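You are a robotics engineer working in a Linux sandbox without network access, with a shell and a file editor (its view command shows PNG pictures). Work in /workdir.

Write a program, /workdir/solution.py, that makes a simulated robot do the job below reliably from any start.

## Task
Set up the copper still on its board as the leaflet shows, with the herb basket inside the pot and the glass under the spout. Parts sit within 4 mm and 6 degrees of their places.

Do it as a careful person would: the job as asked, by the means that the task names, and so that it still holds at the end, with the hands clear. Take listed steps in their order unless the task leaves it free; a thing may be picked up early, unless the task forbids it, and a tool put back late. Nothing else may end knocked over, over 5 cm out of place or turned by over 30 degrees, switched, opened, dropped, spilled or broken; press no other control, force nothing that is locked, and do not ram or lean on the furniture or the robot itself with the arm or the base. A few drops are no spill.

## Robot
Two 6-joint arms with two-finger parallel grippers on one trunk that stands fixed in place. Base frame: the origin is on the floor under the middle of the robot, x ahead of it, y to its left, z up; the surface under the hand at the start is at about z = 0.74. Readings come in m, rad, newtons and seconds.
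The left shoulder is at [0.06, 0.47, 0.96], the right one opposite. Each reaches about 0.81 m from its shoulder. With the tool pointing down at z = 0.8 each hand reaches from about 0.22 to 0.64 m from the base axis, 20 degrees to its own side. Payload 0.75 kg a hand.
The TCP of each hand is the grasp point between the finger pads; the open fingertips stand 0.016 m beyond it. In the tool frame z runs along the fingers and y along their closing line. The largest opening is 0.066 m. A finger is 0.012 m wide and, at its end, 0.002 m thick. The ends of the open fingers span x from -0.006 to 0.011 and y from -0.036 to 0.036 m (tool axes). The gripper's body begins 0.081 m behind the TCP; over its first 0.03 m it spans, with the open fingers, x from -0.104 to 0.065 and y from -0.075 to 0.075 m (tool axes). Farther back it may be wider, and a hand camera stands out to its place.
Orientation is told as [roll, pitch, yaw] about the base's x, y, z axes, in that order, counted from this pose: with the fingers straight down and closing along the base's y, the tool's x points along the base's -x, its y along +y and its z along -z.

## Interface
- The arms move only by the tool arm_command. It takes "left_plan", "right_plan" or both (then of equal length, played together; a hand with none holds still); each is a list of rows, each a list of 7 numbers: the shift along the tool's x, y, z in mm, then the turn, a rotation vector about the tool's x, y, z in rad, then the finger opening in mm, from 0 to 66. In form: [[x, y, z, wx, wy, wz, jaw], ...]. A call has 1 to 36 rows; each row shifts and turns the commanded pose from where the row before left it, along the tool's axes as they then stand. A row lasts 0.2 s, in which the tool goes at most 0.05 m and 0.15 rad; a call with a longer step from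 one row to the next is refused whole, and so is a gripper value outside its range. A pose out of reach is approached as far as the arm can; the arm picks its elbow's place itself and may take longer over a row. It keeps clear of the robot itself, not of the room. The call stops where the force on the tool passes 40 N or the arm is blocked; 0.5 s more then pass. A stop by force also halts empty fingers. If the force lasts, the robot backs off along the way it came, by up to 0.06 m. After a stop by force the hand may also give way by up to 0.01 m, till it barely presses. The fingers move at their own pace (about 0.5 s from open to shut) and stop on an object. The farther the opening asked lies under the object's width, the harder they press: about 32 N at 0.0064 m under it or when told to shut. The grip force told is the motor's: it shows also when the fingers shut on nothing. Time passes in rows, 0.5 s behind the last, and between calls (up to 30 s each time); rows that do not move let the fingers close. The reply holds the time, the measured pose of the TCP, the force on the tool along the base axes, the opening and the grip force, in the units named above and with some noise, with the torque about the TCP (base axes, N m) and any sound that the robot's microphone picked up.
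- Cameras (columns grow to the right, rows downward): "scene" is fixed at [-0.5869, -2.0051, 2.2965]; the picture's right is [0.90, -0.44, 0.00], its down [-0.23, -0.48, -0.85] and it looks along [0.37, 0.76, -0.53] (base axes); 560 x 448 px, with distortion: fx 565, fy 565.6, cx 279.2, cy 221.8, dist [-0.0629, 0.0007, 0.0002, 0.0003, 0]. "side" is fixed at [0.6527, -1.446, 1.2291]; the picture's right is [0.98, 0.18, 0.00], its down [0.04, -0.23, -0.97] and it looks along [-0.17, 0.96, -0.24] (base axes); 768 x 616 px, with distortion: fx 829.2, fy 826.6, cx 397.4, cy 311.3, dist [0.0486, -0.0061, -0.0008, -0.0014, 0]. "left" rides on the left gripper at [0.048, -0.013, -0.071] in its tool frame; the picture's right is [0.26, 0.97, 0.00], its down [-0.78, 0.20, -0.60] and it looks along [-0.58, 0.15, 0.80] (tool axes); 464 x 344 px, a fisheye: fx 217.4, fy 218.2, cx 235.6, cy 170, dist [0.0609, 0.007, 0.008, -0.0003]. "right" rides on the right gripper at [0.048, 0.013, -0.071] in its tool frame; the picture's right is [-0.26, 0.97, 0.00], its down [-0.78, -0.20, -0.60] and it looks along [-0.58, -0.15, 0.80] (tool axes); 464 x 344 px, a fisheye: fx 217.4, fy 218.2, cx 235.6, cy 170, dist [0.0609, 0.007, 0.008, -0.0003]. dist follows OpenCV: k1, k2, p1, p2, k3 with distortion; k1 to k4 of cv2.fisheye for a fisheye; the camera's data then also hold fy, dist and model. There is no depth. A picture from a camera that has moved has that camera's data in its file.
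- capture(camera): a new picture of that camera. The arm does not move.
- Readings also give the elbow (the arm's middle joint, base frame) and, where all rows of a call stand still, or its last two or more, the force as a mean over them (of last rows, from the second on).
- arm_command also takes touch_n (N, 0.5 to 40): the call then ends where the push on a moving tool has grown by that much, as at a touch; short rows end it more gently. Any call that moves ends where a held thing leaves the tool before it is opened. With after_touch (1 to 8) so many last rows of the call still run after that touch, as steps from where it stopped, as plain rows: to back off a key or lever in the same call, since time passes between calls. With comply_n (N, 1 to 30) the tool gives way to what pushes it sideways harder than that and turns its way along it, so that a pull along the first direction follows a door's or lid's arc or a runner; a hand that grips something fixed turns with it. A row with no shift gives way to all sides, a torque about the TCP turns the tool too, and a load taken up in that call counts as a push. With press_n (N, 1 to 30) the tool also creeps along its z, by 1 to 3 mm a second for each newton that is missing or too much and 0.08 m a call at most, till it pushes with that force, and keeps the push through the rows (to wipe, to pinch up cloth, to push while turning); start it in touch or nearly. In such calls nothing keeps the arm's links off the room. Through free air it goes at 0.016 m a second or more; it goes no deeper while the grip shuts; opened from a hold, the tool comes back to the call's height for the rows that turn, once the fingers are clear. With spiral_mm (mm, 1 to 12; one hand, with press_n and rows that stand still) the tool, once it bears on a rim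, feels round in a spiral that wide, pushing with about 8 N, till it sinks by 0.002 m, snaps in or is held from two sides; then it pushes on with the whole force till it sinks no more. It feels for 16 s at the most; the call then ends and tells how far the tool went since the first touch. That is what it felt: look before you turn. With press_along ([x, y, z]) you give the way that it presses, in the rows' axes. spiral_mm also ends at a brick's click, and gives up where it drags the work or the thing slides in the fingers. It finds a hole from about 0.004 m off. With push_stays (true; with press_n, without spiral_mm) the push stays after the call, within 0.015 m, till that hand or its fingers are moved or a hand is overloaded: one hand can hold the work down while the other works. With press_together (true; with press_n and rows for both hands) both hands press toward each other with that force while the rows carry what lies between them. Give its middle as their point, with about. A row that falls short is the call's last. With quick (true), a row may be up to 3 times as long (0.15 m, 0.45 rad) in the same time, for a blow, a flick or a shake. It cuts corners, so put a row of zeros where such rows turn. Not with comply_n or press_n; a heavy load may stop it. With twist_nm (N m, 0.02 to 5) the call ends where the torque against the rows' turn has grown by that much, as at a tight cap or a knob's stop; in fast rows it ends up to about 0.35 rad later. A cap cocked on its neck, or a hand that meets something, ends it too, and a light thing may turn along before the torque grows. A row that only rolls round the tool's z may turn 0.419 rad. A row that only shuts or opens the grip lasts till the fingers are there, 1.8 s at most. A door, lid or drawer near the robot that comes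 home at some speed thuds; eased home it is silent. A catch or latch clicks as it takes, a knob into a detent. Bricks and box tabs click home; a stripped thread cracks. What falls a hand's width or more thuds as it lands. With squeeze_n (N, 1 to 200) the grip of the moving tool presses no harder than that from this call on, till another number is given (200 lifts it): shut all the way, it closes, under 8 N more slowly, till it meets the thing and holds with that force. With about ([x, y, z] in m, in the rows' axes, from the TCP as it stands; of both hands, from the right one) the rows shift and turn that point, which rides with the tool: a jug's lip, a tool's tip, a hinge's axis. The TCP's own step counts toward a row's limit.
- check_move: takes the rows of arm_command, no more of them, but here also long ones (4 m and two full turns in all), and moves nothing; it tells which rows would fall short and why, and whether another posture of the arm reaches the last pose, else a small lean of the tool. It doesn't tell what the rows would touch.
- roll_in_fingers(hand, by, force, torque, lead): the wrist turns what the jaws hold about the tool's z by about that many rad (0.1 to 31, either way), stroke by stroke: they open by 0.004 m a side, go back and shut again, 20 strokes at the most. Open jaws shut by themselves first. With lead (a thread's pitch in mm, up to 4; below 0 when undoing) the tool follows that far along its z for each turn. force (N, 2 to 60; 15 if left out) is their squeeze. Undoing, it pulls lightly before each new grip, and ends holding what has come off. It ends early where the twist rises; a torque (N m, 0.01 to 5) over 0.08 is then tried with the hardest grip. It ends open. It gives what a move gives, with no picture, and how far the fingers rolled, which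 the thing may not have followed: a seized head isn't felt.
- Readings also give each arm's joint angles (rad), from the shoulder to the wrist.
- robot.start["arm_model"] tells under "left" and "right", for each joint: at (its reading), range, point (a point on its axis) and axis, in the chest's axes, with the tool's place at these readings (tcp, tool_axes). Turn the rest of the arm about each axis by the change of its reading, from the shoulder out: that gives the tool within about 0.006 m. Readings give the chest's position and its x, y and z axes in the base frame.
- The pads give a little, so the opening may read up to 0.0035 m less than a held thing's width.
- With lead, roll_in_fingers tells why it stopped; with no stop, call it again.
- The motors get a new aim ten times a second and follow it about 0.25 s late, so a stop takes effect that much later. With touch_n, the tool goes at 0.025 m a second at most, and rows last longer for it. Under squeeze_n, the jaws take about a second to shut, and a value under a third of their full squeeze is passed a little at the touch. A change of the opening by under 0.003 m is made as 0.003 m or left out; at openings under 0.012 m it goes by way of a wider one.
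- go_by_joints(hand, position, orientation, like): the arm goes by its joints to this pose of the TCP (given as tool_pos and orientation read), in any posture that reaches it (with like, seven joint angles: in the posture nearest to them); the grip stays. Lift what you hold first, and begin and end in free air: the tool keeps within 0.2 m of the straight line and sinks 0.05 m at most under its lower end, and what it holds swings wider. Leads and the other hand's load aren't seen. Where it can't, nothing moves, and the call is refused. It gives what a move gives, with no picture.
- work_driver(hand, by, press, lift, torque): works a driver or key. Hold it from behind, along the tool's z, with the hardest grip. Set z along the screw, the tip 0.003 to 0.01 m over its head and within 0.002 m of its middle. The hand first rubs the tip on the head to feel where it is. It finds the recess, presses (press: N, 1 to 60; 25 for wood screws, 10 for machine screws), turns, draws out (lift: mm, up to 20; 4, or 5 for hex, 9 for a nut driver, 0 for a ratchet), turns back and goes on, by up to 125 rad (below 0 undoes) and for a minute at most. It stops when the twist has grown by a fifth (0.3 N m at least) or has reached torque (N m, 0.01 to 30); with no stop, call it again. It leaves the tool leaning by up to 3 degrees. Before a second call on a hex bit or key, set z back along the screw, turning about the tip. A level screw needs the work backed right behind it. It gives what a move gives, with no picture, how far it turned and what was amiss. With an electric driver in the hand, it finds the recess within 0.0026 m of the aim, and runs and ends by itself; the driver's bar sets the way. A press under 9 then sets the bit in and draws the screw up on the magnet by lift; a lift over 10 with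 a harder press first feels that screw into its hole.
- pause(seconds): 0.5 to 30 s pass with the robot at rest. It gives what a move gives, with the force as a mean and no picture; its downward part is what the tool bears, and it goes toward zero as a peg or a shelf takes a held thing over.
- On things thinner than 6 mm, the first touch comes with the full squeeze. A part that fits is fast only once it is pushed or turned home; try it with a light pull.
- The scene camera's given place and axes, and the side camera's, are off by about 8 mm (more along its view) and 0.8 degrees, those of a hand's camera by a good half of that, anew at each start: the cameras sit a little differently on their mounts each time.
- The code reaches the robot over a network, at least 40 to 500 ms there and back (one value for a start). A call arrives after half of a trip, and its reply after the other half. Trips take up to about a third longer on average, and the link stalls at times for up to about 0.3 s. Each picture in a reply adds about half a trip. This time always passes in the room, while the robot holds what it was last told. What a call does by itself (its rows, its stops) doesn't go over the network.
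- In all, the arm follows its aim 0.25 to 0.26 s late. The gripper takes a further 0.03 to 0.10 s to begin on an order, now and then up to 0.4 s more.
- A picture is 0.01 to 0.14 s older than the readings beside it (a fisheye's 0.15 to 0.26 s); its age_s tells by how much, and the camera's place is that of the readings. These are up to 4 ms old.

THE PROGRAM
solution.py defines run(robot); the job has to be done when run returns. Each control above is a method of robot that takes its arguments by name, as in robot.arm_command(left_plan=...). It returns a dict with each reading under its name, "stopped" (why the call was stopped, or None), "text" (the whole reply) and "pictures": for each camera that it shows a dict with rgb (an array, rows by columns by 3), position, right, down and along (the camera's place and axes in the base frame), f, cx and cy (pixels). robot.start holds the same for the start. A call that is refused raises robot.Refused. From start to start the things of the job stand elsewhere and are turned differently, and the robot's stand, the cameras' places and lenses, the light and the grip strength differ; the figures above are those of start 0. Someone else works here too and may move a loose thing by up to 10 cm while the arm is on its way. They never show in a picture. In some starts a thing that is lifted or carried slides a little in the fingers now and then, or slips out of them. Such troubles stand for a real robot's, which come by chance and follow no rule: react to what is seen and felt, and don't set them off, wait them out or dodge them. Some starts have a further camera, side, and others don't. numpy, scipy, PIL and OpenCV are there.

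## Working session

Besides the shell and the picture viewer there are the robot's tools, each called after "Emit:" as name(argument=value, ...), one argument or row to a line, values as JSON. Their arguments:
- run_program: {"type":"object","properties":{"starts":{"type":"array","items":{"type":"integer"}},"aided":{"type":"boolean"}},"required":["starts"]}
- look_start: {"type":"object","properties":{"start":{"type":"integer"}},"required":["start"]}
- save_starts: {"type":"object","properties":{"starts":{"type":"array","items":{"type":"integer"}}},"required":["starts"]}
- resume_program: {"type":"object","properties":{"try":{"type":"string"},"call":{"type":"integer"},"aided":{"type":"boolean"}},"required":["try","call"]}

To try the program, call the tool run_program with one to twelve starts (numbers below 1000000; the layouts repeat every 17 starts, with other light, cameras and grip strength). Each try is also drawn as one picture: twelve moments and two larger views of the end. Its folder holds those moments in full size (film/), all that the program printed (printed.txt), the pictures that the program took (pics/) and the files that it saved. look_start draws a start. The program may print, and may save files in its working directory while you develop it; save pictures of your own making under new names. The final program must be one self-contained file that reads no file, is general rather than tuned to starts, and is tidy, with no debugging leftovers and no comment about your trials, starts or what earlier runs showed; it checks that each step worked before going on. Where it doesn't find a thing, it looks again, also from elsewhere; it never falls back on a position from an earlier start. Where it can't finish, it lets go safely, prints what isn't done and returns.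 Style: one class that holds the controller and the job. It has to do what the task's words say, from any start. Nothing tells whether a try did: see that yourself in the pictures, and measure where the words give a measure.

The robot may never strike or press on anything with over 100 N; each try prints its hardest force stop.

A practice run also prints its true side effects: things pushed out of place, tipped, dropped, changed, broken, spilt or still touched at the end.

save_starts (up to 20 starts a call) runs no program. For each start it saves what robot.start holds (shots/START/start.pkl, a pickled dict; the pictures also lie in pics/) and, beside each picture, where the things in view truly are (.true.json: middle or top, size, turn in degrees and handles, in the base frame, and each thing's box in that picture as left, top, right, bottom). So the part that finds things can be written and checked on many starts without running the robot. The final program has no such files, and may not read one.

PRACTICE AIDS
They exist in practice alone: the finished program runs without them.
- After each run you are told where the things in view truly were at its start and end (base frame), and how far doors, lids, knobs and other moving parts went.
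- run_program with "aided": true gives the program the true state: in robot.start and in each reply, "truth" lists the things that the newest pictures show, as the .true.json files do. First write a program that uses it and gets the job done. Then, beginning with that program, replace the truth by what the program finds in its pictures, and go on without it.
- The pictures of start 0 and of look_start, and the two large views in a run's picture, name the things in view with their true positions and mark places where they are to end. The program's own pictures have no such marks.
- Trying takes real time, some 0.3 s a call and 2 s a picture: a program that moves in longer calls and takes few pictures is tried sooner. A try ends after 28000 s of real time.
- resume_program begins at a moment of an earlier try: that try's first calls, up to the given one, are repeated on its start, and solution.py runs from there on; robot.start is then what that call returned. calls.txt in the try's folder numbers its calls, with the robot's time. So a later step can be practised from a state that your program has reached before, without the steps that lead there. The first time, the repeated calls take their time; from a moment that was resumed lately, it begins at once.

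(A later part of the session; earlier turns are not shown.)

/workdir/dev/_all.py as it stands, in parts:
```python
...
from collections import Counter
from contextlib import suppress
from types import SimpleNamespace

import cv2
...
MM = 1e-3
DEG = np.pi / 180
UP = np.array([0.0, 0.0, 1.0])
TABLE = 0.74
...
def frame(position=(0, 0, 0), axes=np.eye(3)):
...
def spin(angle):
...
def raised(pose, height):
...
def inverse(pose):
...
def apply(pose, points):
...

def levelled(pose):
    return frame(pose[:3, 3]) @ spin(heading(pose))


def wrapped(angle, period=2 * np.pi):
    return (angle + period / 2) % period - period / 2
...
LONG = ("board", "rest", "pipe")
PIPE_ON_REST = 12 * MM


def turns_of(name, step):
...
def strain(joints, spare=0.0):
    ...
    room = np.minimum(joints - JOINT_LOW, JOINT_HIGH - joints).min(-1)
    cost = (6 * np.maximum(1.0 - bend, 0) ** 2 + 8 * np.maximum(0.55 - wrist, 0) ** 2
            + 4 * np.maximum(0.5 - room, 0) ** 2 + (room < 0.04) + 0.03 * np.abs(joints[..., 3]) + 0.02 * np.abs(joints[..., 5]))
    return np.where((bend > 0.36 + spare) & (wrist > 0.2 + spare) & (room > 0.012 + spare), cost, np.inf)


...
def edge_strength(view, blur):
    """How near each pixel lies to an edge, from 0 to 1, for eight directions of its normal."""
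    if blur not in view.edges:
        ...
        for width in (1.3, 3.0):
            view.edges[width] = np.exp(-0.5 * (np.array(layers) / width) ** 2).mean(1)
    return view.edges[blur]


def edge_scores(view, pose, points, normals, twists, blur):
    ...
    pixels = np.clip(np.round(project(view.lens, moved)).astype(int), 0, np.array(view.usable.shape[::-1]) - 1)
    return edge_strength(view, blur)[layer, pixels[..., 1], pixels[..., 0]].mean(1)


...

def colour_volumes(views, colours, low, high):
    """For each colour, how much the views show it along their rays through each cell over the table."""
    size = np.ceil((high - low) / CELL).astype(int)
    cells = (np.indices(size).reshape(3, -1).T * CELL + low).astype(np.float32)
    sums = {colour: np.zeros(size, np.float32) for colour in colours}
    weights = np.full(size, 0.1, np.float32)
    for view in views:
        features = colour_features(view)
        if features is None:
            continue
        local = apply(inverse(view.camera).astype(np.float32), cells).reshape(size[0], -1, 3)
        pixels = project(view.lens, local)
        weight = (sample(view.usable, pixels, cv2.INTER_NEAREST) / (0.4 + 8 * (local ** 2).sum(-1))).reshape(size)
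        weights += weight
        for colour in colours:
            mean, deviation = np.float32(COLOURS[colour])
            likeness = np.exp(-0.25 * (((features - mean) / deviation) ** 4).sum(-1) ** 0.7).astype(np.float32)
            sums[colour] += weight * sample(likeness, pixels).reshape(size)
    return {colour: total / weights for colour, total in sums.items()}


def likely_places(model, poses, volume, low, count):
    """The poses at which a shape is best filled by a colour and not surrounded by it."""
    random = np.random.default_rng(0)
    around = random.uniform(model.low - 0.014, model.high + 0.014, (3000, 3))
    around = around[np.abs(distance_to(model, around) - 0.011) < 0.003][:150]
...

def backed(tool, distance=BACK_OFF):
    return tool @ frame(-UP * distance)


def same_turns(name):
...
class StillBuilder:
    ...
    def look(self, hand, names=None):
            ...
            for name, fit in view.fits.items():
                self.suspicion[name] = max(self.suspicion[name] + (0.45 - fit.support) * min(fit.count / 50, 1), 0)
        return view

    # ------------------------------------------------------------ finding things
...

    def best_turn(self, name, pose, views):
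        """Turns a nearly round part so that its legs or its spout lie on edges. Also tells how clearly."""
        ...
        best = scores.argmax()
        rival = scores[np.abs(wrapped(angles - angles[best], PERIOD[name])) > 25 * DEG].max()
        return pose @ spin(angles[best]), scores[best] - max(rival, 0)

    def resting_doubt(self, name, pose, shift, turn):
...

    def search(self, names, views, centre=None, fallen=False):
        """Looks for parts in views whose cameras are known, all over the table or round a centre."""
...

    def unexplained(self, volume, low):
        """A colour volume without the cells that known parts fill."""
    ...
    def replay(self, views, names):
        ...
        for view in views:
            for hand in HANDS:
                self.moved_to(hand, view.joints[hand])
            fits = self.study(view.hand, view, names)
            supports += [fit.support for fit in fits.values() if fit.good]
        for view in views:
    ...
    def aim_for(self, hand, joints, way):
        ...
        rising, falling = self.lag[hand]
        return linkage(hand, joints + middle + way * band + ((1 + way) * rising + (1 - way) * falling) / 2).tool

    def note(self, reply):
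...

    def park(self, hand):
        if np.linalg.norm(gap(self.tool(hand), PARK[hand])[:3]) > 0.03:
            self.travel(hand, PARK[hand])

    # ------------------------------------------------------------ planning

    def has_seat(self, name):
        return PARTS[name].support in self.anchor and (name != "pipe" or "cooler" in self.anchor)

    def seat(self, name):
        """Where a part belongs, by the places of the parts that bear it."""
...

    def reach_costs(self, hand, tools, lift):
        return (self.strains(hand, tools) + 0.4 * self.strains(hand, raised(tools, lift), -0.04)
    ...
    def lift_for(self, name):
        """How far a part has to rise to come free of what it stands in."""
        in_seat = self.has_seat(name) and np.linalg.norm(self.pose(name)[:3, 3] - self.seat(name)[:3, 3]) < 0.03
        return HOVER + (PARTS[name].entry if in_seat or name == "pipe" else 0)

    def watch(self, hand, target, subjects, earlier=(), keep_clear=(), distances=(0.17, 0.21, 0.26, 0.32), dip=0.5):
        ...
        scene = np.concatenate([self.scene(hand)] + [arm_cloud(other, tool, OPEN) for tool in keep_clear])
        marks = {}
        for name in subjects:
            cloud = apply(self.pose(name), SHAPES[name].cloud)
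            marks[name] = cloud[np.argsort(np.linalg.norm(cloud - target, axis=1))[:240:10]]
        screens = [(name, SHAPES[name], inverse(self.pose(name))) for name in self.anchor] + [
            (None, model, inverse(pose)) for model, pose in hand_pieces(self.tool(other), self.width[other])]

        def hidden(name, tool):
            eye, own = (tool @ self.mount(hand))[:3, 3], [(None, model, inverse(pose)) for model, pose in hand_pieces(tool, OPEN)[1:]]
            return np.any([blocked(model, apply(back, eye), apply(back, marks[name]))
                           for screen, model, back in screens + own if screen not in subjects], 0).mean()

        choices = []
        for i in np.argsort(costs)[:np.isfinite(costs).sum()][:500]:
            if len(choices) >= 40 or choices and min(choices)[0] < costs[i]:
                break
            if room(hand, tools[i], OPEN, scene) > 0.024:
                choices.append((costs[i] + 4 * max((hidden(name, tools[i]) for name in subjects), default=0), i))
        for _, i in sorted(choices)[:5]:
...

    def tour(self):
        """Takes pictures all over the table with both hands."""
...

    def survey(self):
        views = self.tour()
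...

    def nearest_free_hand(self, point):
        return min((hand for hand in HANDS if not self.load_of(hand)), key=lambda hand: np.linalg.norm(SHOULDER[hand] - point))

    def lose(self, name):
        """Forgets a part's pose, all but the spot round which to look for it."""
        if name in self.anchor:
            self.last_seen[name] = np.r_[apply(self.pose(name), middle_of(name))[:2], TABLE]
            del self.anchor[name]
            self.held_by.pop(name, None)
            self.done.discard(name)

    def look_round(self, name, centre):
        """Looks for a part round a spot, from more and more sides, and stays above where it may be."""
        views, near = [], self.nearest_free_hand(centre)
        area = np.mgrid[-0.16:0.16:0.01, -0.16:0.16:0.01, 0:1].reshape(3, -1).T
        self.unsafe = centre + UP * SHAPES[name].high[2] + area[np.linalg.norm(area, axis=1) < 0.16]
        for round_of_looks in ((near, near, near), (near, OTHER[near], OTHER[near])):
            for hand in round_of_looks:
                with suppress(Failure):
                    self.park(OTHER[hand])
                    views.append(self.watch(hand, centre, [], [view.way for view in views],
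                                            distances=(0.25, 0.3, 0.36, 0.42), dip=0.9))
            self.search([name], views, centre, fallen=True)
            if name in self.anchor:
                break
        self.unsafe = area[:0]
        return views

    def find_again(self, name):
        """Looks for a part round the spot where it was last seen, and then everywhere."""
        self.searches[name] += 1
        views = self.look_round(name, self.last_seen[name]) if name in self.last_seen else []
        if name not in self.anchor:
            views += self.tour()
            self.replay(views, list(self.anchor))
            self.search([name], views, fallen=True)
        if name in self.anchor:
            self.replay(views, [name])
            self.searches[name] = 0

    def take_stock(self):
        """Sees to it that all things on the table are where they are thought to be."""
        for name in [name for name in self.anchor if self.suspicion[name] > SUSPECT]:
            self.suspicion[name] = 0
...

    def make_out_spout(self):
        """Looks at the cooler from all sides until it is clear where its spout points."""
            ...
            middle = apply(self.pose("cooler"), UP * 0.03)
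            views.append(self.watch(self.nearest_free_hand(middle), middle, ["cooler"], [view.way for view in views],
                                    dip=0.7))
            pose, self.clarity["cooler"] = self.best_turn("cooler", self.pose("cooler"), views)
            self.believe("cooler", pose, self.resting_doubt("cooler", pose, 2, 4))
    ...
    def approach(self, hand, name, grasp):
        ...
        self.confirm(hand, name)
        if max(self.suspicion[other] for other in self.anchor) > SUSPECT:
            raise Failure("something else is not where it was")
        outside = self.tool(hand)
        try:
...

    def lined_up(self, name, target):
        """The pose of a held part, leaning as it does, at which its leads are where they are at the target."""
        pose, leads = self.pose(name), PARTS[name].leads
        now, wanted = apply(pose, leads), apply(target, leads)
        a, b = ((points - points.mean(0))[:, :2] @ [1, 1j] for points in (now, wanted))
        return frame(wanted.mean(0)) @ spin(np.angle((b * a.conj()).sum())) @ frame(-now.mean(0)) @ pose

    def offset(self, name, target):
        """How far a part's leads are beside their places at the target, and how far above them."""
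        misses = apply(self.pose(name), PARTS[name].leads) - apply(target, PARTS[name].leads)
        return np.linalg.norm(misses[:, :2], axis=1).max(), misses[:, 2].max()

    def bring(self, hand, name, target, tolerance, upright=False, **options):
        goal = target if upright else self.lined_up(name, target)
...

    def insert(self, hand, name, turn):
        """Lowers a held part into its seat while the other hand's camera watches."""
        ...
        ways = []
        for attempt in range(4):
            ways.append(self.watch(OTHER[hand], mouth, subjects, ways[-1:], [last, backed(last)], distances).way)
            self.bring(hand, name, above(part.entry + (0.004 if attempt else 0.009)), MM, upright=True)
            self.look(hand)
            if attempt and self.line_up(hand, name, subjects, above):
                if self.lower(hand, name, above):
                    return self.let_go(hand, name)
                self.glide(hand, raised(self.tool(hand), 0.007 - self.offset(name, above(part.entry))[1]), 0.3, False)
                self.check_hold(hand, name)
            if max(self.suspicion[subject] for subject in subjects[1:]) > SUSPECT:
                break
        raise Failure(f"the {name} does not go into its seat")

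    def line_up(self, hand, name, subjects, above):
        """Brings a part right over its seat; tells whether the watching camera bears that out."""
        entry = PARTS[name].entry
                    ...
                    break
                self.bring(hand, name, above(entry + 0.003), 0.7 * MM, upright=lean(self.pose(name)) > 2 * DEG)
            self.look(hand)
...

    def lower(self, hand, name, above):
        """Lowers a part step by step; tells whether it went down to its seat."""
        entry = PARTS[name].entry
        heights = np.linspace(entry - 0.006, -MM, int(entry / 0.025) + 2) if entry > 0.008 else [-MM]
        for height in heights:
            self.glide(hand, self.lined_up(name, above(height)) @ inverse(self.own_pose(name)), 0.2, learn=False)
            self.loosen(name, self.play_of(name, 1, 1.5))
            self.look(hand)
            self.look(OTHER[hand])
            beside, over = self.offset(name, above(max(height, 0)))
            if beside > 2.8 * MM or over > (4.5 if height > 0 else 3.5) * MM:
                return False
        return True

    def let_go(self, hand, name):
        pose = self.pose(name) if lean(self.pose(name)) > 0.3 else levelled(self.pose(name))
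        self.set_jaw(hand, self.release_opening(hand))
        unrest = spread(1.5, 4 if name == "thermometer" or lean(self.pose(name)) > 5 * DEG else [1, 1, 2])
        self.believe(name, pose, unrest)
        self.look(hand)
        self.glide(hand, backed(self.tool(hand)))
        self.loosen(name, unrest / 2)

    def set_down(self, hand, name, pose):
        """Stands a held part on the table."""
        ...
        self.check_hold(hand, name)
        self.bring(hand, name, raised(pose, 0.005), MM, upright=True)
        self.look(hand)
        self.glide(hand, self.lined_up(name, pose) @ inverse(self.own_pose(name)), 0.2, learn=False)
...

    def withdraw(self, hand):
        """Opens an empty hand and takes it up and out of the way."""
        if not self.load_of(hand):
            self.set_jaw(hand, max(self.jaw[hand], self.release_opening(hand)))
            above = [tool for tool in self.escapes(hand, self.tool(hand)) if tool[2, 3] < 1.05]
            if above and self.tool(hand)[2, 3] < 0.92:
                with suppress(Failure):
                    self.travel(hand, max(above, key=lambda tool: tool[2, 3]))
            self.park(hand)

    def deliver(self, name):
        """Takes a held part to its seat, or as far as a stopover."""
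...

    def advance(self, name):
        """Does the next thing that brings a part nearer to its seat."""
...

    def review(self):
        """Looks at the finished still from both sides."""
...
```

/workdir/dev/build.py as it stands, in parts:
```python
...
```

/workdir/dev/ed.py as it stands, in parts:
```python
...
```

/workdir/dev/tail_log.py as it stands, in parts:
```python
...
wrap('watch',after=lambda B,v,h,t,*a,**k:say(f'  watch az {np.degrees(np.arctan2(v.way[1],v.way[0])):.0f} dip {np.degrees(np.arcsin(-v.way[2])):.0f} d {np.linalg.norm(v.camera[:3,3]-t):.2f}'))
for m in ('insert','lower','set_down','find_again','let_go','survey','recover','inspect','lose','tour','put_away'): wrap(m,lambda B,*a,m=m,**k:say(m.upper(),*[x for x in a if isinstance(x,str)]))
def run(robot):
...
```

```bash
cd /workdir/dev; cp -r ../src ../src_016; cat > e3.py <<'E'
from ed import *
# memory
sub('4',"""            view.edges[width] = np.exp(-0.5 * (np.array(layers) / width) ** 2).mean(1)
""","""            view.edges[width] = np.array([255 * np.exp(-0.5 * (near / width) ** 2).mean(0) for near in layers], np.uint8)
""")
sub('4','from 0 to 1, for eight','from 0 to 255, for eight')
sub('4',"pixels[..., 0]].mean(1)","pixels[..., 0]].mean(1) / 255")
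rep('4','def colour_volumes','def likely_places','''def colour_volumes(views, colours, low, high):
    """For each colour, how much the views show it along their rays through each cell over the table."""
    size = np.ceil((high - low) / CELL).astype(int)
    cells = np.moveaxis(np.indices(size, np.float32), 0, -1) * np.float32(CELL) + np.float32(low)
    sums = {colour: np.zeros(size, np.float32) for colour in colours}
    weights = np.full(size, 0.1, np.float32)
    for view in views:
        features = colour_features(view)
        if features is None:
            continue
        deviations = {colour: (features - np.float32(COLOURS[colour][0])) / np.float32(COLOURS[colour][1])
                      for colour in colours}
        likeness = {colour: np.exp(-0.25 * (off ** 4).sum(-1) ** 0.7) for colour, off in deviations.items()}
        back = np.float32(inverse(view.camera))
        for i, layer in enumerate(cells):
            local = apply(back, layer)
            pixels = project(view.lens, local)
            weight = sample(view.usable, pixels, cv2.INTER_NEAREST) / (0.4 + 8 * (local ** 2).sum(-1))
            weights[i] += weight
            for colour in colours:
                sums[colour][i] += weight * sample(likeness[colour], pixels)
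    return {colour: total / weights for colour, total in sums.items()}


''')
# joint limits
sub('3',"""    cost = (6 * np.maximum(1.0 - bend, 0) ** 2 + 8 * np.maximum(0.55 - wrist, 0) ** 2
            + 4 * np.maximum(0.5 - room, 0) ** 2 + (room < 0.04) + 0.03 * np.abs(joints[..., 3]) + 0.02 * np.abs(joints[..., 5]))
    return np.where((bend > 0.36 + spare) & (wrist > 0.2 + spare) & (room > 0.012 + spare), cost, np.inf)
""","""    cost = (6 * np.maximum(1.0 - bend, 0) ** 2 + 8 * np.maximum(0.55 - wrist, 0) ** 2 + (room < 0.04)
            + 4 * np.maximum(0.5 - room, 0) ** 2 + np.abs(joints) @ [0, 0, 0, 0.03, 0, 0.02])
    return np.where((bend > 0.36 + spare) & (wrist > 0.2 + spare) & (room > 0.012 + 0.6 * spare), cost, np.inf)
""")
sub('6c',"""        return linkage(hand, joints + middle + way * band + ((1 + way) * rising + (1 - way) * falling) / 2).tool
""","""        aim = joints + middle + way * band + ((1 + way) * rising + (1 - way) * falling) / 2
        return linkage(hand, np.clip(aim, JOINT_LOW + 0.002, JOINT_HIGH - 0.002)).tool
""")
rep('6c','    def park(self',None,'''    def park(self, hand):
        """Takes a hand to its side of the table; a load stays as level as it is."""
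        goal = PARK[hand]
        if self.load_of(hand):
            axes = frame(axes=self.tool(hand)[:3, :3])
            goals = np.array([frame(goal[:3, 3] + [0.08, 0, 0]) @ spin(angle) @ axes for angle in AZIMUTHS])
            goal = goals[self.strains(hand, goals).argmin()]
        if np.linalg.norm(gap(self.tool(hand), goal)[:3]) > 0.03:
            self.travel(hand, goal)
''')
# suspicion, spout
sub('6a',"""                self.suspicion[name] = max(self.suspicion[name] + (0.45 - fit.support) * min(fit.count / 50, 1), 0)
        return view
""","""                weight = 2 if name == "board" and fit.count > 100 else min(fit.count / 50, 1)
                self.suspicion[name] = max(self.suspicion[name] + weight * (0.45 - fit.support), 0)
        if "cooler" in self.held_by and "cooler" in view.fits:
            self.follow_spout(view)
        return view

    def suspects(self):
        return [name for name in self.anchor if self.suspicion[name] > SUSPECT and name not in self.held_by]
""")
rep('6b','    def best_turn','        for view in views:','''    def best_turn(self, name, pose, views, step=5 * DEG, reach=np.pi):
        """Turns a nearly round part so that its legs or its spout lie on edges. Also tells how clearly."""
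        angles = wrapped(turns_of(name, step))
        angles = angles[np.abs(angles) <= reach]
        scores = np.zeros(len(angles))
        thin = shape(*SHAPES[name].solids[1:] if name == "trivet" else SHAPES[name].solids[2:])
''')
sub('6b',"""PERIOD[name])) > 25 * DEG].max()
        return pose @ spin(angles[best]), scores[best] - max(rival, 0)
""","""PERIOD[name])) > 5.5 * step].max()
        return pose @ spin(angles[best]), scores[best] - max(rival, 0)

    def follow_spout(self, view):
        \"\"\"The cooler may spin in the fingers, which only its spout shows.\"\"\"
        pose = self.pose("cooler")
        found, clarity = self.best_turn("cooler", pose, [view], 2.5 * DEG, 36 * DEG)
        if clarity > 4.5:
            self.anchor["cooler"] = self.own_pose("cooler") @ inverse(pose) @ found
            self.state[self.slot["cooler"]] = 0
            self.loosen("cooler", spread(0, [0, 0, 1.5]))
""")
rep('6b','    def search(self','    def unexplained','''    def slid_places(self, name, pose, views):
        """The places round a pose, level with it, at which a part's outline lies best on edges."""
        steps, turns = np.arange(-40, 41, 4) * MM, np.arange(-8, 9, 2) * DEG if name in PERIOD else [0]
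        twists = np.array([(x, y, 0, 0, 0, turn) for x in steps for y in steps for turn in turns])
        places = []
        for x, y in product((-0.075, 0, 0.075), repeat=2):
            start, scores = frame([x, y, 0]) @ pose, np.zeros(len(twists))
            for view, others in zip(*self.best_views(name, start, views, 4)):
                local = inverse(view.camera) @ start
                points, normals = visible_edges(view, SHAPES[name], local, others, 6.0)
                if len(points) > 8:
                    scores += edge_scores(view, local, points, normals, twists, 3.0) - 0.3
            places.append((scores.max(), start @ nudge(twists[scores.argmax()])))
        return [pose for _, pose in sorted(places, key=lambda place: -place[0])[:4]]

    def places_of(self, name, views, volume, low, fallen):
        """Where a part may be: a bonus for each place, the support that it needs, the support it has, and the pose."""
        model, least = SHAPES[name], 0.42 if name == "thermometer" else 0.48
        for filling, pose in likely_places(model, stances(name, False), volume, low, 16 if name == "thermometer" else 6):
            if not self.overlaps(name, pose):
                yield 0.3 * filling, least, *self.rate_place(name, pose, views, 4.0)
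        if name in self.last_seen:
            for pose in self.slid_places(name, self.last_seen[name], views):
                yield 0.12, least + 0.12, *self.rate_place(name, pose, views, 4.0)
        if fallen and name != "board":
            lying = [raised(pose, height) for pose in stances(name, True) + stances(name, False)[:1]
                     for height in (0, 0.018)]
            for filling, pose in likely_places(model, lying, volume, low, 14):
                yield 0.3 * filling - 0.15, least + 0.08, *self.rate_fallen(name, pose, views)
            if name in PARTS and self.has_seat(name):
                yield 0.09, least, *self.rate_fallen(name, self.seat(name), views)

    def search(self, names, views, centre=None, fallen=False):
        """Looks for parts in views whose cameras are known, all over the table or round a centre."""
        side = 0.8 if fallen else 0.68
        low, high = np.array([0.2, -side, TABLE + 2 * MM]), np.array([0.86, side, TABLE + 0.15])
        if centre is not None:
            low[:2], high[:2] = centre[:2] - 0.26, centre[:2] + 0.26
        volumes = colour_volumes(views, {COLOUR_OF[name] for name in names}, low, high)
        for name in names:
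            places = self.places_of(name, views, self.unexplained(volumes[COLOUR_OF[name]], low), low, fallen)
            found = [(bonus + support, pose) for bonus, needed, support, pose in places
                     if support > needed and not self.overlaps(name, pose)]
            if found:
                pose = max(found, key=lambda place: place[0])[1]
                if name in ("trivet", "cooler"):
                    pose, self.clarity[name] = self.best_turn(name, pose, views)
                self.believe(name, pose, self.resting_doubt(name, pose, 4, 4) + spread(fallen, fallen))

''')
sub('1','from contextlib import suppress\n','from contextlib import suppress\nfrom itertools import product\n')
# watching the spout
sub('2','PIPE_ON_REST = 12 * MM\n','PIPE_ON_REST = 12 * MM\nSPOUT_BACK = np.array([(0, -48, 15), (0, -58, 15), (0, -68, 13.5)]) * MM\n')
rep('6d','        marks = {}\n','        choices = []','''        marks = {}
        for name in subjects:
            cloud = apply(self.pose(name), SHAPES[name].cloud)
            marks[name] = cloud[np.argsort(np.linalg.norm(cloud - target, axis=1))[:240:10]]
        if subjects[:1] == ["cooler"]:
            marks["spout"] = apply(self.pose("cooler"), SPOUT_BACK)
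            costs += (ways @ self.pose("cooler")[:3, 0]) ** 2
        screens = [(name, SHAPES[name], inverse(self.pose(name))) for name in self.anchor] + [
            (None, model, inverse(pose)) for model, pose in hand_pieces(self.tool(other), self.width[other])]

        def hidden(name, tool):
            eye = (tool @ self.mount(hand))[:3, 3]
            fingers = [(None, model, inverse(pose)) for model, pose in hand_pieces(tool, OPEN)[1:]]
            return np.any([blocked(model, apply(back, eye), apply(back, marks[name]))
                           for screen, model, back in screens + fingers
                           if screen not in subjects or name == "spout"], 0).mean()

''')
sub('6d',"for name in subjects), default=0), i))","for name in marks), default=0), i))")
# looking for things
rep('6e','    def tour(self','    def survey','''    def free_hands(self, point):
        """The empty hands, the nearest to a point first."""
        return sorted((hand for hand in HANDS if not self.load_of(hand)),
                      key=lambda hand: np.linalg.norm(SHOULDER[hand] - point))

    def tour(self):
        """Takes pictures all over the table with the empty hands."""
        views, hands = [], self.free_hands(SHOULDER["left"])
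        self.jaw.update(dict.fromkeys(hands, OPEN))
        for hand in HANDS:
            self.park(hand)
        for hand in hands:
            for x, y, z, azimuth, tilt in SURVEY:
                tool = frame([x, y * SIDE[hand], z], aimed(azimuth * SIDE[hand] * DEG, tilt * DEG))
                with suppress(Failure):
                    if room(hand, tool, OPEN, self.scene(hand)) > 0.025:
                        self.travel(hand, tool)
                        views.append(self.look(hand) if self.anchor else self.picture(hand))
            self.park(hand)
        return views

''')
rep('6e','    def nearest_free_hand','    def make_out_spout','''    def lose(self, name):
        """Drops a part from the known ones; its last pose tells where to look for it."""
        if name in self.anchor:
            self.last_seen[name] = self.pose(name)
            del self.anchor[name]
            self.held_by.pop(name, None)
            self.done.discard(name)

    def look_round(self, name):
        """Looks for a part round its last place, from more and more sides, and stays above where it may be."""
        model, views = SHAPES[name], []
        centre = np.r_[apply(self.last_seen[name], middle_of(name))[:2], TABLE]
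        radius = np.linalg.norm((model.high - model.low)[:2]) / 2
        area = np.mgrid[-0.3:0.3:0.012, -0.3:0.3:0.012, 0:1].reshape(3, -1).T
        self.unsafe = centre + UP * model.high[2] + area[np.linalg.norm(area, axis=1) < 0.11 + radius]
        hands = self.free_hands(centre)
        for round_of_looks in ((hands[0],) * 3, (hands[0], hands[-1], hands[-1])):
            for hand in round_of_looks:
                with suppress(Failure):
                    self.park(OTHER[hand])
                    views.append(self.watch(hand, centre, [], [view.way for view in views], dip=0.9,
                                            distances=0.8 * radius + np.array([0.22, 0.27, 0.33, 0.39])))
            self.search([name], views, centre, fallen=True)
            if name in self.anchor:
                break
        self.unsafe = area[:0]
        return views

    def find_again(self, name):
        """Looks for a part round the spot where it was last seen, and then everywhere."""
        self.searches[name] += 1
        views = self.look_round(name) if name in self.last_seen else []
        if name not in self.anchor:
            views += self.tour()
            self.replay(views, list(self.anchor))
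            self.search([name], views, fallen=True)
        if name in self.anchor:
            self.replay(views, [name])
            self.searches[name] = 0

    def take_stock(self):
        """Sees to it that all things on the table are where they are thought to be."""
        suspects = self.suspects()
        for hand in HANDS if suspects else ():
            with suppress(Failure):
                self.withdraw(hand)
        for name in suspects:
            self.suspicion[name] = 0
            if name in self.done and "board" not in suspects:
                self.inspect(name, self.free_hands(self.pose(name)[:3, 3])[:1])
            else:
                self.lose(name)
        for name in COLOUR_OF:
            while name not in self.anchor and self.searches[name] < (1 if name in ("holder", "rest") else 2):
                self.find_again(name)

    def check_scene(self):
        for name in self.suspects():
            raise Failure(f"the {name} seems to have moved")

''')
sub('6e',"""            views.append(self.watch(self.nearest_free_hand(middle), middle, ["cooler"], [view.way for view in views],
                                    dip=0.7))
""","""            ways = [view.way for view in views]
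            views.append(self.watch(self.free_hands(middle)[0], middle, ["cooler"], ways, dip=0.7))
""")
sub('6e',"""        if max(self.suspicion[other] for other in self.anchor) > SUSPECT:
            raise Failure("something else is not where it was")
""","""        self.check_scene()
""")
rep('6e','    def lined_up','    def offset','''    def lined_up(self, name, target):
        """The pose of a held part that has its leads where they are at the target; it may keep a small lean."""
        pose, leads = self.pose(name), PARTS[name].leads
        if name == "thermometer" or lean(inverse(target) @ pose) > 2 * DEG:
            return target
        now, wanted = apply(pose, leads), apply(target, leads)
        a, b = ((points - points.mean(0))[:, :2] @ [1, 1j] for points in (now, wanted))
        return frame(wanted.mean(0)) @ spin(np.angle((b * a.conj()).sum())) @ frame(-now.mean(0)) @ pose

''')
rep('6e','    def bring','    def insert','''    def bring(self, hand, name, pose, tolerance):
        self.settle(hand, pose @ inverse(self.own_pose(name)), tolerance)
        self.loosen(name, self.play_of(name, 0.1, 0.3))

''')
rep('6e','        for attempt in range(4):','    def line_up','''        for attempt in range(4):
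            self.check_scene()
            ways.append(self.watch(OTHER[hand], mouth, subjects, ways[-1:], [last, backed(last)], distances).way)
            self.check_scene()
            self.bring(hand, name, above(part.entry + (0.004 if attempt else 0.009)), MM)
            self.look(hand)
            if attempt and self.line_up(hand, name, subjects, above):
                if self.lower(hand, name, above):
                    return self.let_go(hand, name, self.seat(name)[2, 3])
                self.glide(hand, raised(self.tool(hand), 0.007 - self.offset(name, above(part.entry))[1]), 0.3, False)
                self.loosen(name, self.play_of(name, 1, 6))
                self.check_hold(hand, name)
        raise Failure(f"the {name} does not go into its seat")

''')
sub('6e',"self.bring(hand, name, above(entry + 0.003), 0.7 * MM, upright=lean(self.pose(name)) > 2 * DEG)","self.bring(hand, name, self.lined_up(name, above(entry + 0.003)), 0.7 * MM)")
rep('6e','    def lower','        self.believe(name, pose, unrest)','''    def lower(self, hand, name, above):
        """Lowers a part step by step; tells whether it went down to its seat."""
        heights = PARTS[name].entry - np.array([6, 12, 25]) * MM
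        for height in [*heights[heights > 3 * MM], -MM]:
            self.glide(hand, self.lined_up(name, above(height)) @ inverse(self.own_pose(name)), 0.2, learn=False)
            target = above(max(height, 0))
            held_up = self.offset(name, target)[1] > 2.5 * MM
            self.loosen(name, self.play_of(name, 1, 5 if held_up else 1))
            self.look(hand)
            self.look(OTHER[hand])
            beside, over = self.offset(name, target)
            askew = lean(inverse(target) @ self.pose(name))
            if beside > 2.8 * MM or over > (4.5 if height > 0 else 3.5) * MM or askew > 5 * DEG:
                return False
        return True

    def let_go(self, hand, name, height):
        """Opens the fingers and backs off; a part that is about upright comes to stand at that height."""
        pose = self.pose(name)
        unrest = spread(1.5, 4 if name == "thermometer" or lean(pose) > 5 * DEG else [1, 1, 2])
        if lean(pose) < 0.3:
            pose = frame([*pose[:2, 3], height]) @ spin(heading(pose))
        self.set_jaw(hand, self.release_opening(hand))
''')
sub('1','''def levelled(pose):
    return frame(pose[:3, 3]) @ spin(heading(pose))


''','')
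sub('6e',"""        self.bring(hand, name, raised(pose, 0.005), MM, upright=True)
""","""        self.bring(hand, name, raised(pose, 0.005), MM)
""")
sub('6e',"        self.let_go(hand, name)\n","        self.let_go(hand, name, pose[2, 3])\n")
rep('6e','    def withdraw','    def deliver','''    def withdraw(self, hand):
        """Takes a hand up and out of the way; an empty one opens first."""
        if not self.load_of(hand):
            self.set_jaw(hand, max(self.jaw[hand], self.release_opening(hand)))
        above = [tool for tool in self.escapes(hand, self.tool(hand)) if tool[2, 3] < 1.05]
        if above and self.tool(hand)[2, 3] < 0.92:
            with suppress(Failure):
                self.travel(hand, max(above, key=lambda tool: tool[2, 3]))
        self.park(hand)

''')
rep('6e','    def advance','    def review','''    def topmost(self, name):
        """The part that has to come off first if this one is to be moved."""
        covers = [cover for cover in COVERS.get(name, ()) if cover in self.anchor and self.is_near_seat(cover)]
        return self.topmost(covers[0]) if covers and self.is_near_seat(name) else name

    def measure(self, name):
        """Takes a part's pose anew, from two sides."""
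        middle, ways = apply(self.pose(name), middle_of(name)), []
        self.loosen(name, spread(2, 2))
        for hand in self.free_hands(middle):
            with suppress(Failure):
                ways.append(self.watch(hand, middle, [name], ways).way)

    def advance(self, name):
        """Does the next thing that brings a part nearer to its seat."""
        self.take_stock()
        if name not in self.anchor or not self.has_seat(name):
            raise Impasse(f"the {name} or its seat is nowhere to be seen")
        if name not in self.held_by and self.topmost(name) != name:
            self.measure(name)
        if name != self.next_part():
            return
        if name in self.held_by:
            in_turn = self.done >= set(list(PARTS)[:list(PARTS).index(name)])
            return self.deliver(name) if in_turn else self.put_away(self.held_by[name], name)
        name = self.topmost(name)
        if name == "cooler":
            self.make_out_spout()
        try:
            grasp = self.best_grasp(name)
        except Failure:
            self.lose(name)
            raise
        self.pick(*grasp)

''')
sub('6d','''        in_seat = self.has_seat(name) and np.linalg.norm(self.pose(name)[:3, 3] - self.seat(name)[:3, 3]) < 0.03
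        return HOVER + (PARTS[name].entry if in_seat or name == "pipe" else 0)
''','''        return HOVER + (PARTS[name].entry if self.is_near_seat(name) or name == "pipe" else 0)
''')
sub('6d','''    def reach_costs''','''    def is_near_seat(self, name):
        return self.has_seat(name) and np.linalg.norm(self.pose(name)[:3, 3] - self.seat(name)[:3, 3]) < 0.03

    def reach_costs''')
sub('5',''']}


def backed''',''']}
# What has to come off before a part can be moved.
COVERS = {"burner": ["trivet"], "trivet": ["pot"], "pot": ["head", "basket"], "basket": ["head"], "head": ["pipe"],
          "cooler": ["pipe"], "pipe": ["thermometer"]}


def backed''')
sub('6e',"""        for hand in HANDS:
            with suppress(Failure, self.robot.Refused):
                self.withdraw(hand)
        undone""","""        for hand in HANDS:
            with suppress(Failure, self.robot.Refused):
                self.withdraw(hand)
        undone""")
E
python e3.py; grep -n "nearest_free_hand\|levelled\|upright=" ../src/*; cat f4.py; cat d2.py
```

```text
from f3 import *
run,tag,n=sys.argv[1:4]
B=restore(run,tag); V=views_of(run,sys.argv[4].split(',')); T=[v.d['truth'][n][1] for v in V if n in v.d['truth']][-1]
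print('true',T[:3,3],heading(T)/DEG,B.last_seen.get(n)); B.lose(n)
rp=B.rate_place
def rate(name,pose,views,slack):
    s,p=rp(name,pose,views,slack)
    if s>.35: print('  ',slack,pose[:3,3]*100,round(heading(pose)/DEG),round(lean(pose)/DEG),'-> %.2f'%s,p[:3,3]*100,round(heading(p)/DEG))
    return s,p
B.rate_place=rate
B.search([n],V,B.last_seen[n],True); print(B.pose(n)[:3,3],lean(B.pose(n))/DEG)
ims=[]
for v in V[:3]:
    v.d['poses'][n]=B.pose(n); v.d['active']=n; ims.append(crop(v,draw(v,5,[n]),5,T[:3,3]+UP*.02,200))
cv2.imwrite('a.png',np.concatenate(ims,1))
from lib import *
import re
def load(d):
    st,V=pickle.load(open(d+'/survey.pkl','rb')); views=[]
    for h,p,j,g in V:
        v=make_view(p); v.hand,v.joints=h,j; views.append(v)
    return StillBuilder(NS(start=st)),views
def report(B,T):
    G=T['board']@inverse(B.pose('board')) if 'board' in B.anchor else np.eye(4); out=[]
    for n in COLOUR_OF:
        if n not in B.anchor: out.append(n.upper()+' MISSING'); continue
        if n not in T: continue
        P=B.pose(n) if n=='board' else G@B.pose(n); e=np.linalg.norm(P[:3,3]-T[n][:3,3])*1e3; a=np.degrees(wrapped(heading(P)-heading(T[n]),PERIOD[n])) if n in PERIOD else 0
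        out.append((n.upper() if n!='board' and (e>4 or abs(a)>5) else n[:4])+f' {e:.1f}'+(f'/{a:.0f}' if n in PERIOD else ''))
    return ', '.join(out)
if __name__=='__main__':
  for d in sys.argv[1:]:
    B,views=load(d); t=time.time(); s=int(d.split('start')[1])
    try: B.make_sense(views,views[:3]+views[10:13])
    except Failure as e: print(e)
    print(s,'%.0fs'%(time.time()-t),report(B,layout(s%17)),{k:round(v) for k,v in B.clarity.items()},flush=True)
```

```bash
cd /workdir/dev; export OMP_NUM_THREADS=1 OPENBLAS_NUM_THREADS=1; python - <<'E'
from ed import *
sub('6e','''        covers = [cover for cover in COVERS.get(name, ()) if cover in self.anchor and self.is_near_seat(cover)]
        return self.topmost(covers[0]) if covers and self.is_near_seat(name) else name
''','''        for cover in COVERS.get(name, ()):
            if cover in self.anchor and self.is_near_seat(cover) and self.pose(cover)[2, 3] > TABLE + 0.015:
                return self.topmost(cover)
        return name
''')
E
cat > f4.py <<'E'
from f3 import *
run,tag,tag2,n=sys.argv[1:5]
L=restore(run,tag).pose(n); B=restore(run,tag2); V=views_of(run,sys.argv[5].split(',')); T=[v.d['truth'][n][1] for v in V if n in v.d['truth']][-1]
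B.anchor.pop(n,None); B.last_seen={n:L}
print(run,n,'true',T[:3,3]*100,heading(T)/DEG,'last',L[:3,3]*100)
po=B.places_of
def places(*a):
    for b,need,s,p in po(*a):
        if s>need-.05: print('   bonus %.2f need %.2f support %.2f'%(b,need,s),p[:3,3]*100,round(heading(p)/DEG),round(lean(p)/DEG))
        yield b,need,s,p
B.places_of=places; t=time.time()
B.search([n],V,apply(L,middle_of(n)),True); print('  ->',B.pose(n)[:3,3]*100,heading(B.pose(n))/DEG,lean(B.pose(n))/DEG,'%.0fs'%(time.time()-t))
E
for r in 25 19 21; do grep -A8 FIND_AGAIN ../runs/016_start$r/log.txt | grep -E "watch|FIND" | head -4 | cut -c1-40 | tr '\n' ' '; ls ../runs/016_start$r/st | tr '\n' ' ' | cut -c1-150; echo; done; python f4.py 016_start31 c46 c64 board 66,68,71;  python f4.py 016_start31 c46 c64 board 71,76,78
```

```text
55 t150 FIND_AGAIN burner 57 t153   watch az -56 dip 57 d 0.25 59 t157   watch az 42 dip 54 d 0.25 61 t163   watch az 167 dip 63 d 0.25 burner.pkl c46.pkl c55.pkl c65.pkl c67.pkl c69.pkl c71.pkl c73.pkl c75.pkl c77.pkl c79.pkl c81.pkl c83.pkl c85.pkl c87.pkl c89.pkl c91.pkl drives.pkl 

148 t330 FIND_AGAIN pot 150 t334   watch az -71 dip 57 d 0.25 152 t338   watch az 28 dip 54 d 0.25 154 t345   watch az 153 dip 63 d 0.25 basket.pkl burner.pkl c140.pkl c148.pkl c167.pkl c206.pkl c223.pkl c331.pkl c344.pkl c383.pkl c399.pkl c429.pkl c448.pkl c46.pkl c503.pkl c519.pkl c53

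55 t171 FIND_AGAIN burner 57 t176   watch az -3 dip 54 d 0.25 59 t182   watch az -78 dip 54 d 0.25 62 t192   watch az 47 dip 42 d 0.25 basket.pkl burner.pkl c101.pkl c131.pkl c145.pkl c159.pkl c178.pkl c197.pkl c229.pkl c242.pkl c272.pkl c284.pkl c322.pkl c339.pkl c378.pkl c394.pkl c4

016_start31 board true [ 39.  -12.4  74. ] -94.0 last [ 45.49 -13.27  74.  ]
   bonus 0.12 need 0.60 support 0.81 [ 38.81 -12.58  74.  ] -93 0
  -> [ 38.81 -12.58  74.  ] -93.16363431075418 0.1482748330798637 2s
016_start31 board true [ 39.  -12.4  74. ] -94.0 last [ 45.49 -13.27  74.  ]
   bonus 0.12 need 0.60 support 0.85 [ 38.82 -12.49  74.  ] -93 0
   bonus 0.12 need 0.60 support 0.85 [ 38.82 -12.48  73.99] -93 0
  -> [ 38.82 -12.48  73.99] -93.19358087633422 0.1482748330798637 2s
```

```bash
cd /workdir/dev; export OMP_NUM_THREADS=1 OPENBLAS_NUM_THREADS=1; python f4.py 016_start25 c46 c55 burner 57,59,61; python f4.py 016_start19 c140 c148 pot 150,152,154; python f4.py 016_start21 c46 c55 burner 57,59,62; ls ../runs/*/survey.pkl | head -20; /usr/bin/time -v python d2.py ../runs/005_start3 2>&1 | grep -E "^[0-9]|Maximum res|Error"
```

```text
016_start25 burner true [48.7 26.  74. ] -28.0 last [39.4  25.34 74.  ]
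   bonus 0.16 need 0.48 support 0.79 [48.8  25.78 74.  ] 0 0
   bonus 0.06 need 0.48 support 0.78 [48.69 25.7  74.  ] 0 0
   bonus 0.12 need 0.60 support 0.80 [48.82 25.79 74.  ] 0 0
   bonus 0.01 need 0.56 support 0.57 [59.92 17.5  77.85] -16 96
   bonus 0.01 need 0.56 support 0.79 [48.71 25.76 74.06] 0 1
   bonus 0.01 need 0.56 support 0.53 [59.03 17.38 78.3 ] -19 94
   bonus 0.01 need 0.56 support 0.62 [60.57 17.81 77.61] 17 76
   bonus 0.01 need 0.56 support 0.52 [59.72 19.75 77.66] 176 69
   bonus 0.01 need 0.56 support 0.86 [48.82 25.71 76.3 ] -28 173
   bonus 0.01 need 0.56 support 0.69 [48.11 25.3  75.86] -85 138
   bonus 0.00 need 0.56 support 0.72 [47.89 25.39 75.9 ] -63 127
   bonus 0.00 need 0.56 support 0.57 [48.63 26.23 74.32] -144 28
   bonus 0.00 need 0.56 support 0.85 [48.82 25.69 76.24] 7 172
   bonus 0.09 need 0.48 support 0.46 [51.   -2.18 75.2 ] 174 35
  -> [48.8  25.78 74.  ] -5.182080092064223e-07 0.0 2s
016_start19 pot true [36.6 11.  74. ] 164.0 last [37.92 19.46 74.01]
   bonus 0.13 need 0.48 support 0.81 [36.42 10.6  74.  ] 0 0
   bonus 0.09 need 0.48 support 0.71 [36.48 10.62 74.  ] 0 0
   bonus 0.07 need 0.48 support 0.71 [36.45 10.55 74.  ] 0 0
   bonus 0.07 need 0.48 support 0.48 [36.26 10.71 74.  ] 0 0
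   bonus 0.12 need 0.60 support 0.80 [36.43 10.61 74.01] 0 0
   bonus -0.02 need 0.56 support 0.72 [36.48 10.69 74.04] 0 1
   bonus -0.05 need 0.56 support 0.73 [36.39 10.66 74.  ] -97 5
   bonus -0.05 need 0.56 support 0.73 [36.45 10.69 74.05] -137 1
  -> [36.42 10.6  74.  ] 3.983005822821451e-05 0.0 3s
016_start21 burner true [52.8 17.  74. ] 65.0 last [58.13 18.56 74.  ]
   bonus 0.18 need 0.48 support 0.88 [52.65 17.26 74.  ] 0 0
   bonus 0.08 need 0.48 support 0.86 [52.61 17.2  74.  ] 0 0
   bonus 0.06 need 0.48 support 0.88 [52.7  17.25 74.  ] 0 0
   bonus 0.12 need 0.60 support 0.87 [52.66 17.26 74.  ] 0 0
   bonus 0.12 need 0.60 support 0.88 [52.7  17.27 74.  ] 0 0
   bonus 0.03 need 0.56 support 0.87 [52.62 17.28 73.98] 0 1
   bonus 0.02 need 0.56 support 0.65 [52.89 17.15 76.21] 61 170
   bonus 0.02 need 0.56 support 0.56 [52.25 16.62 75.97] -43 135
   bonus 0.02 need 0.56 support 0.67 [52.87 17.2  76.21] 52 170
   bonus 0.01 need 0.56 support 0.57 [52.28 16.46 76.01] -50 133
   bonus 0.01 need 0.56 support 0.68 [52.85 17.22 76.19] 53 170
   bonus 0.01 need 0.56 support 0.53 [52.16 17.32 76.04] -111 151
   bonus 0.01 need 0.56 support 0.56 [52.26 17.23 76.13] -42 159
   bonus 0.01 need 0.56 support 0.60 [52.76 18.02 75.91] -172 141
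   bonus 0.01 need 0.56 support 0.60 [52.77 18.14 75.98] 158 136
  -> [52.65 17.26 74.  ] -8.237047009346581e-08 0.0 3s
../runs/008_start0/survey.pkl
../runs/008_start2/survey.pkl
../runs/008_start4/survey.pkl
../runs/008_start5/survey.pkl
../runs/009_start1/survey.pkl
../runs/009_start10/survey.pkl
../runs/009_start11/survey.pkl
../runs/009_start3/survey.pkl
../runs/009_start6/survey.pkl
../runs/009_start7/survey.pkl
../runs/009_start8/survey.pkl
../runs/009_start9/survey.pkl
```

```bash
cd /workdir/dev; export OMP_NUM_THREADS=1 OPENBLAS_NUM_THREADS=1; python - <<'E'
import sys,resource,runpy
sys.argv=['d2.py','../runs/009_start1','../runs/009_start9']
runpy.run_path('d2.py',run_name='__main__'); print(resource.getrusage(0).ru_maxrss//1024)
E
cd ..; sed -i "s/'lose','tour','put_away')/'lose','tour','put_away','measure')/" dev/tail_log.py; cat >> dev/tail_log.py <<'E'
E
python dev/build.py tail_log.py; python -m pyflakes solution.py 2>&1 | head; cat dev/cfg.py
```

```text
1 20s boar 22.4/-1, rest 1.0/0, pot 2.2, cool 1.9/1, head 2.6, pipe 0.6/-0, triv 1.5/0, bask 3.6, burn 0.9, glas 1.4, hold 1.0, ther 1.5 {'cooler': 29, 'trivet': 54}
9 20s boar 3.6/0, pot 2.1, cool 2.0/-1, head 1.8, pipe 2.3/0, triv 2.5/0, bask 2.2, burn 1.5, glas 1.3, hold 1.5, ther 1.5 {'cooler': 0, 'trivet': 138}
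447
python3.13: No module named pyflakes
CFG.update(wall=2400)
```

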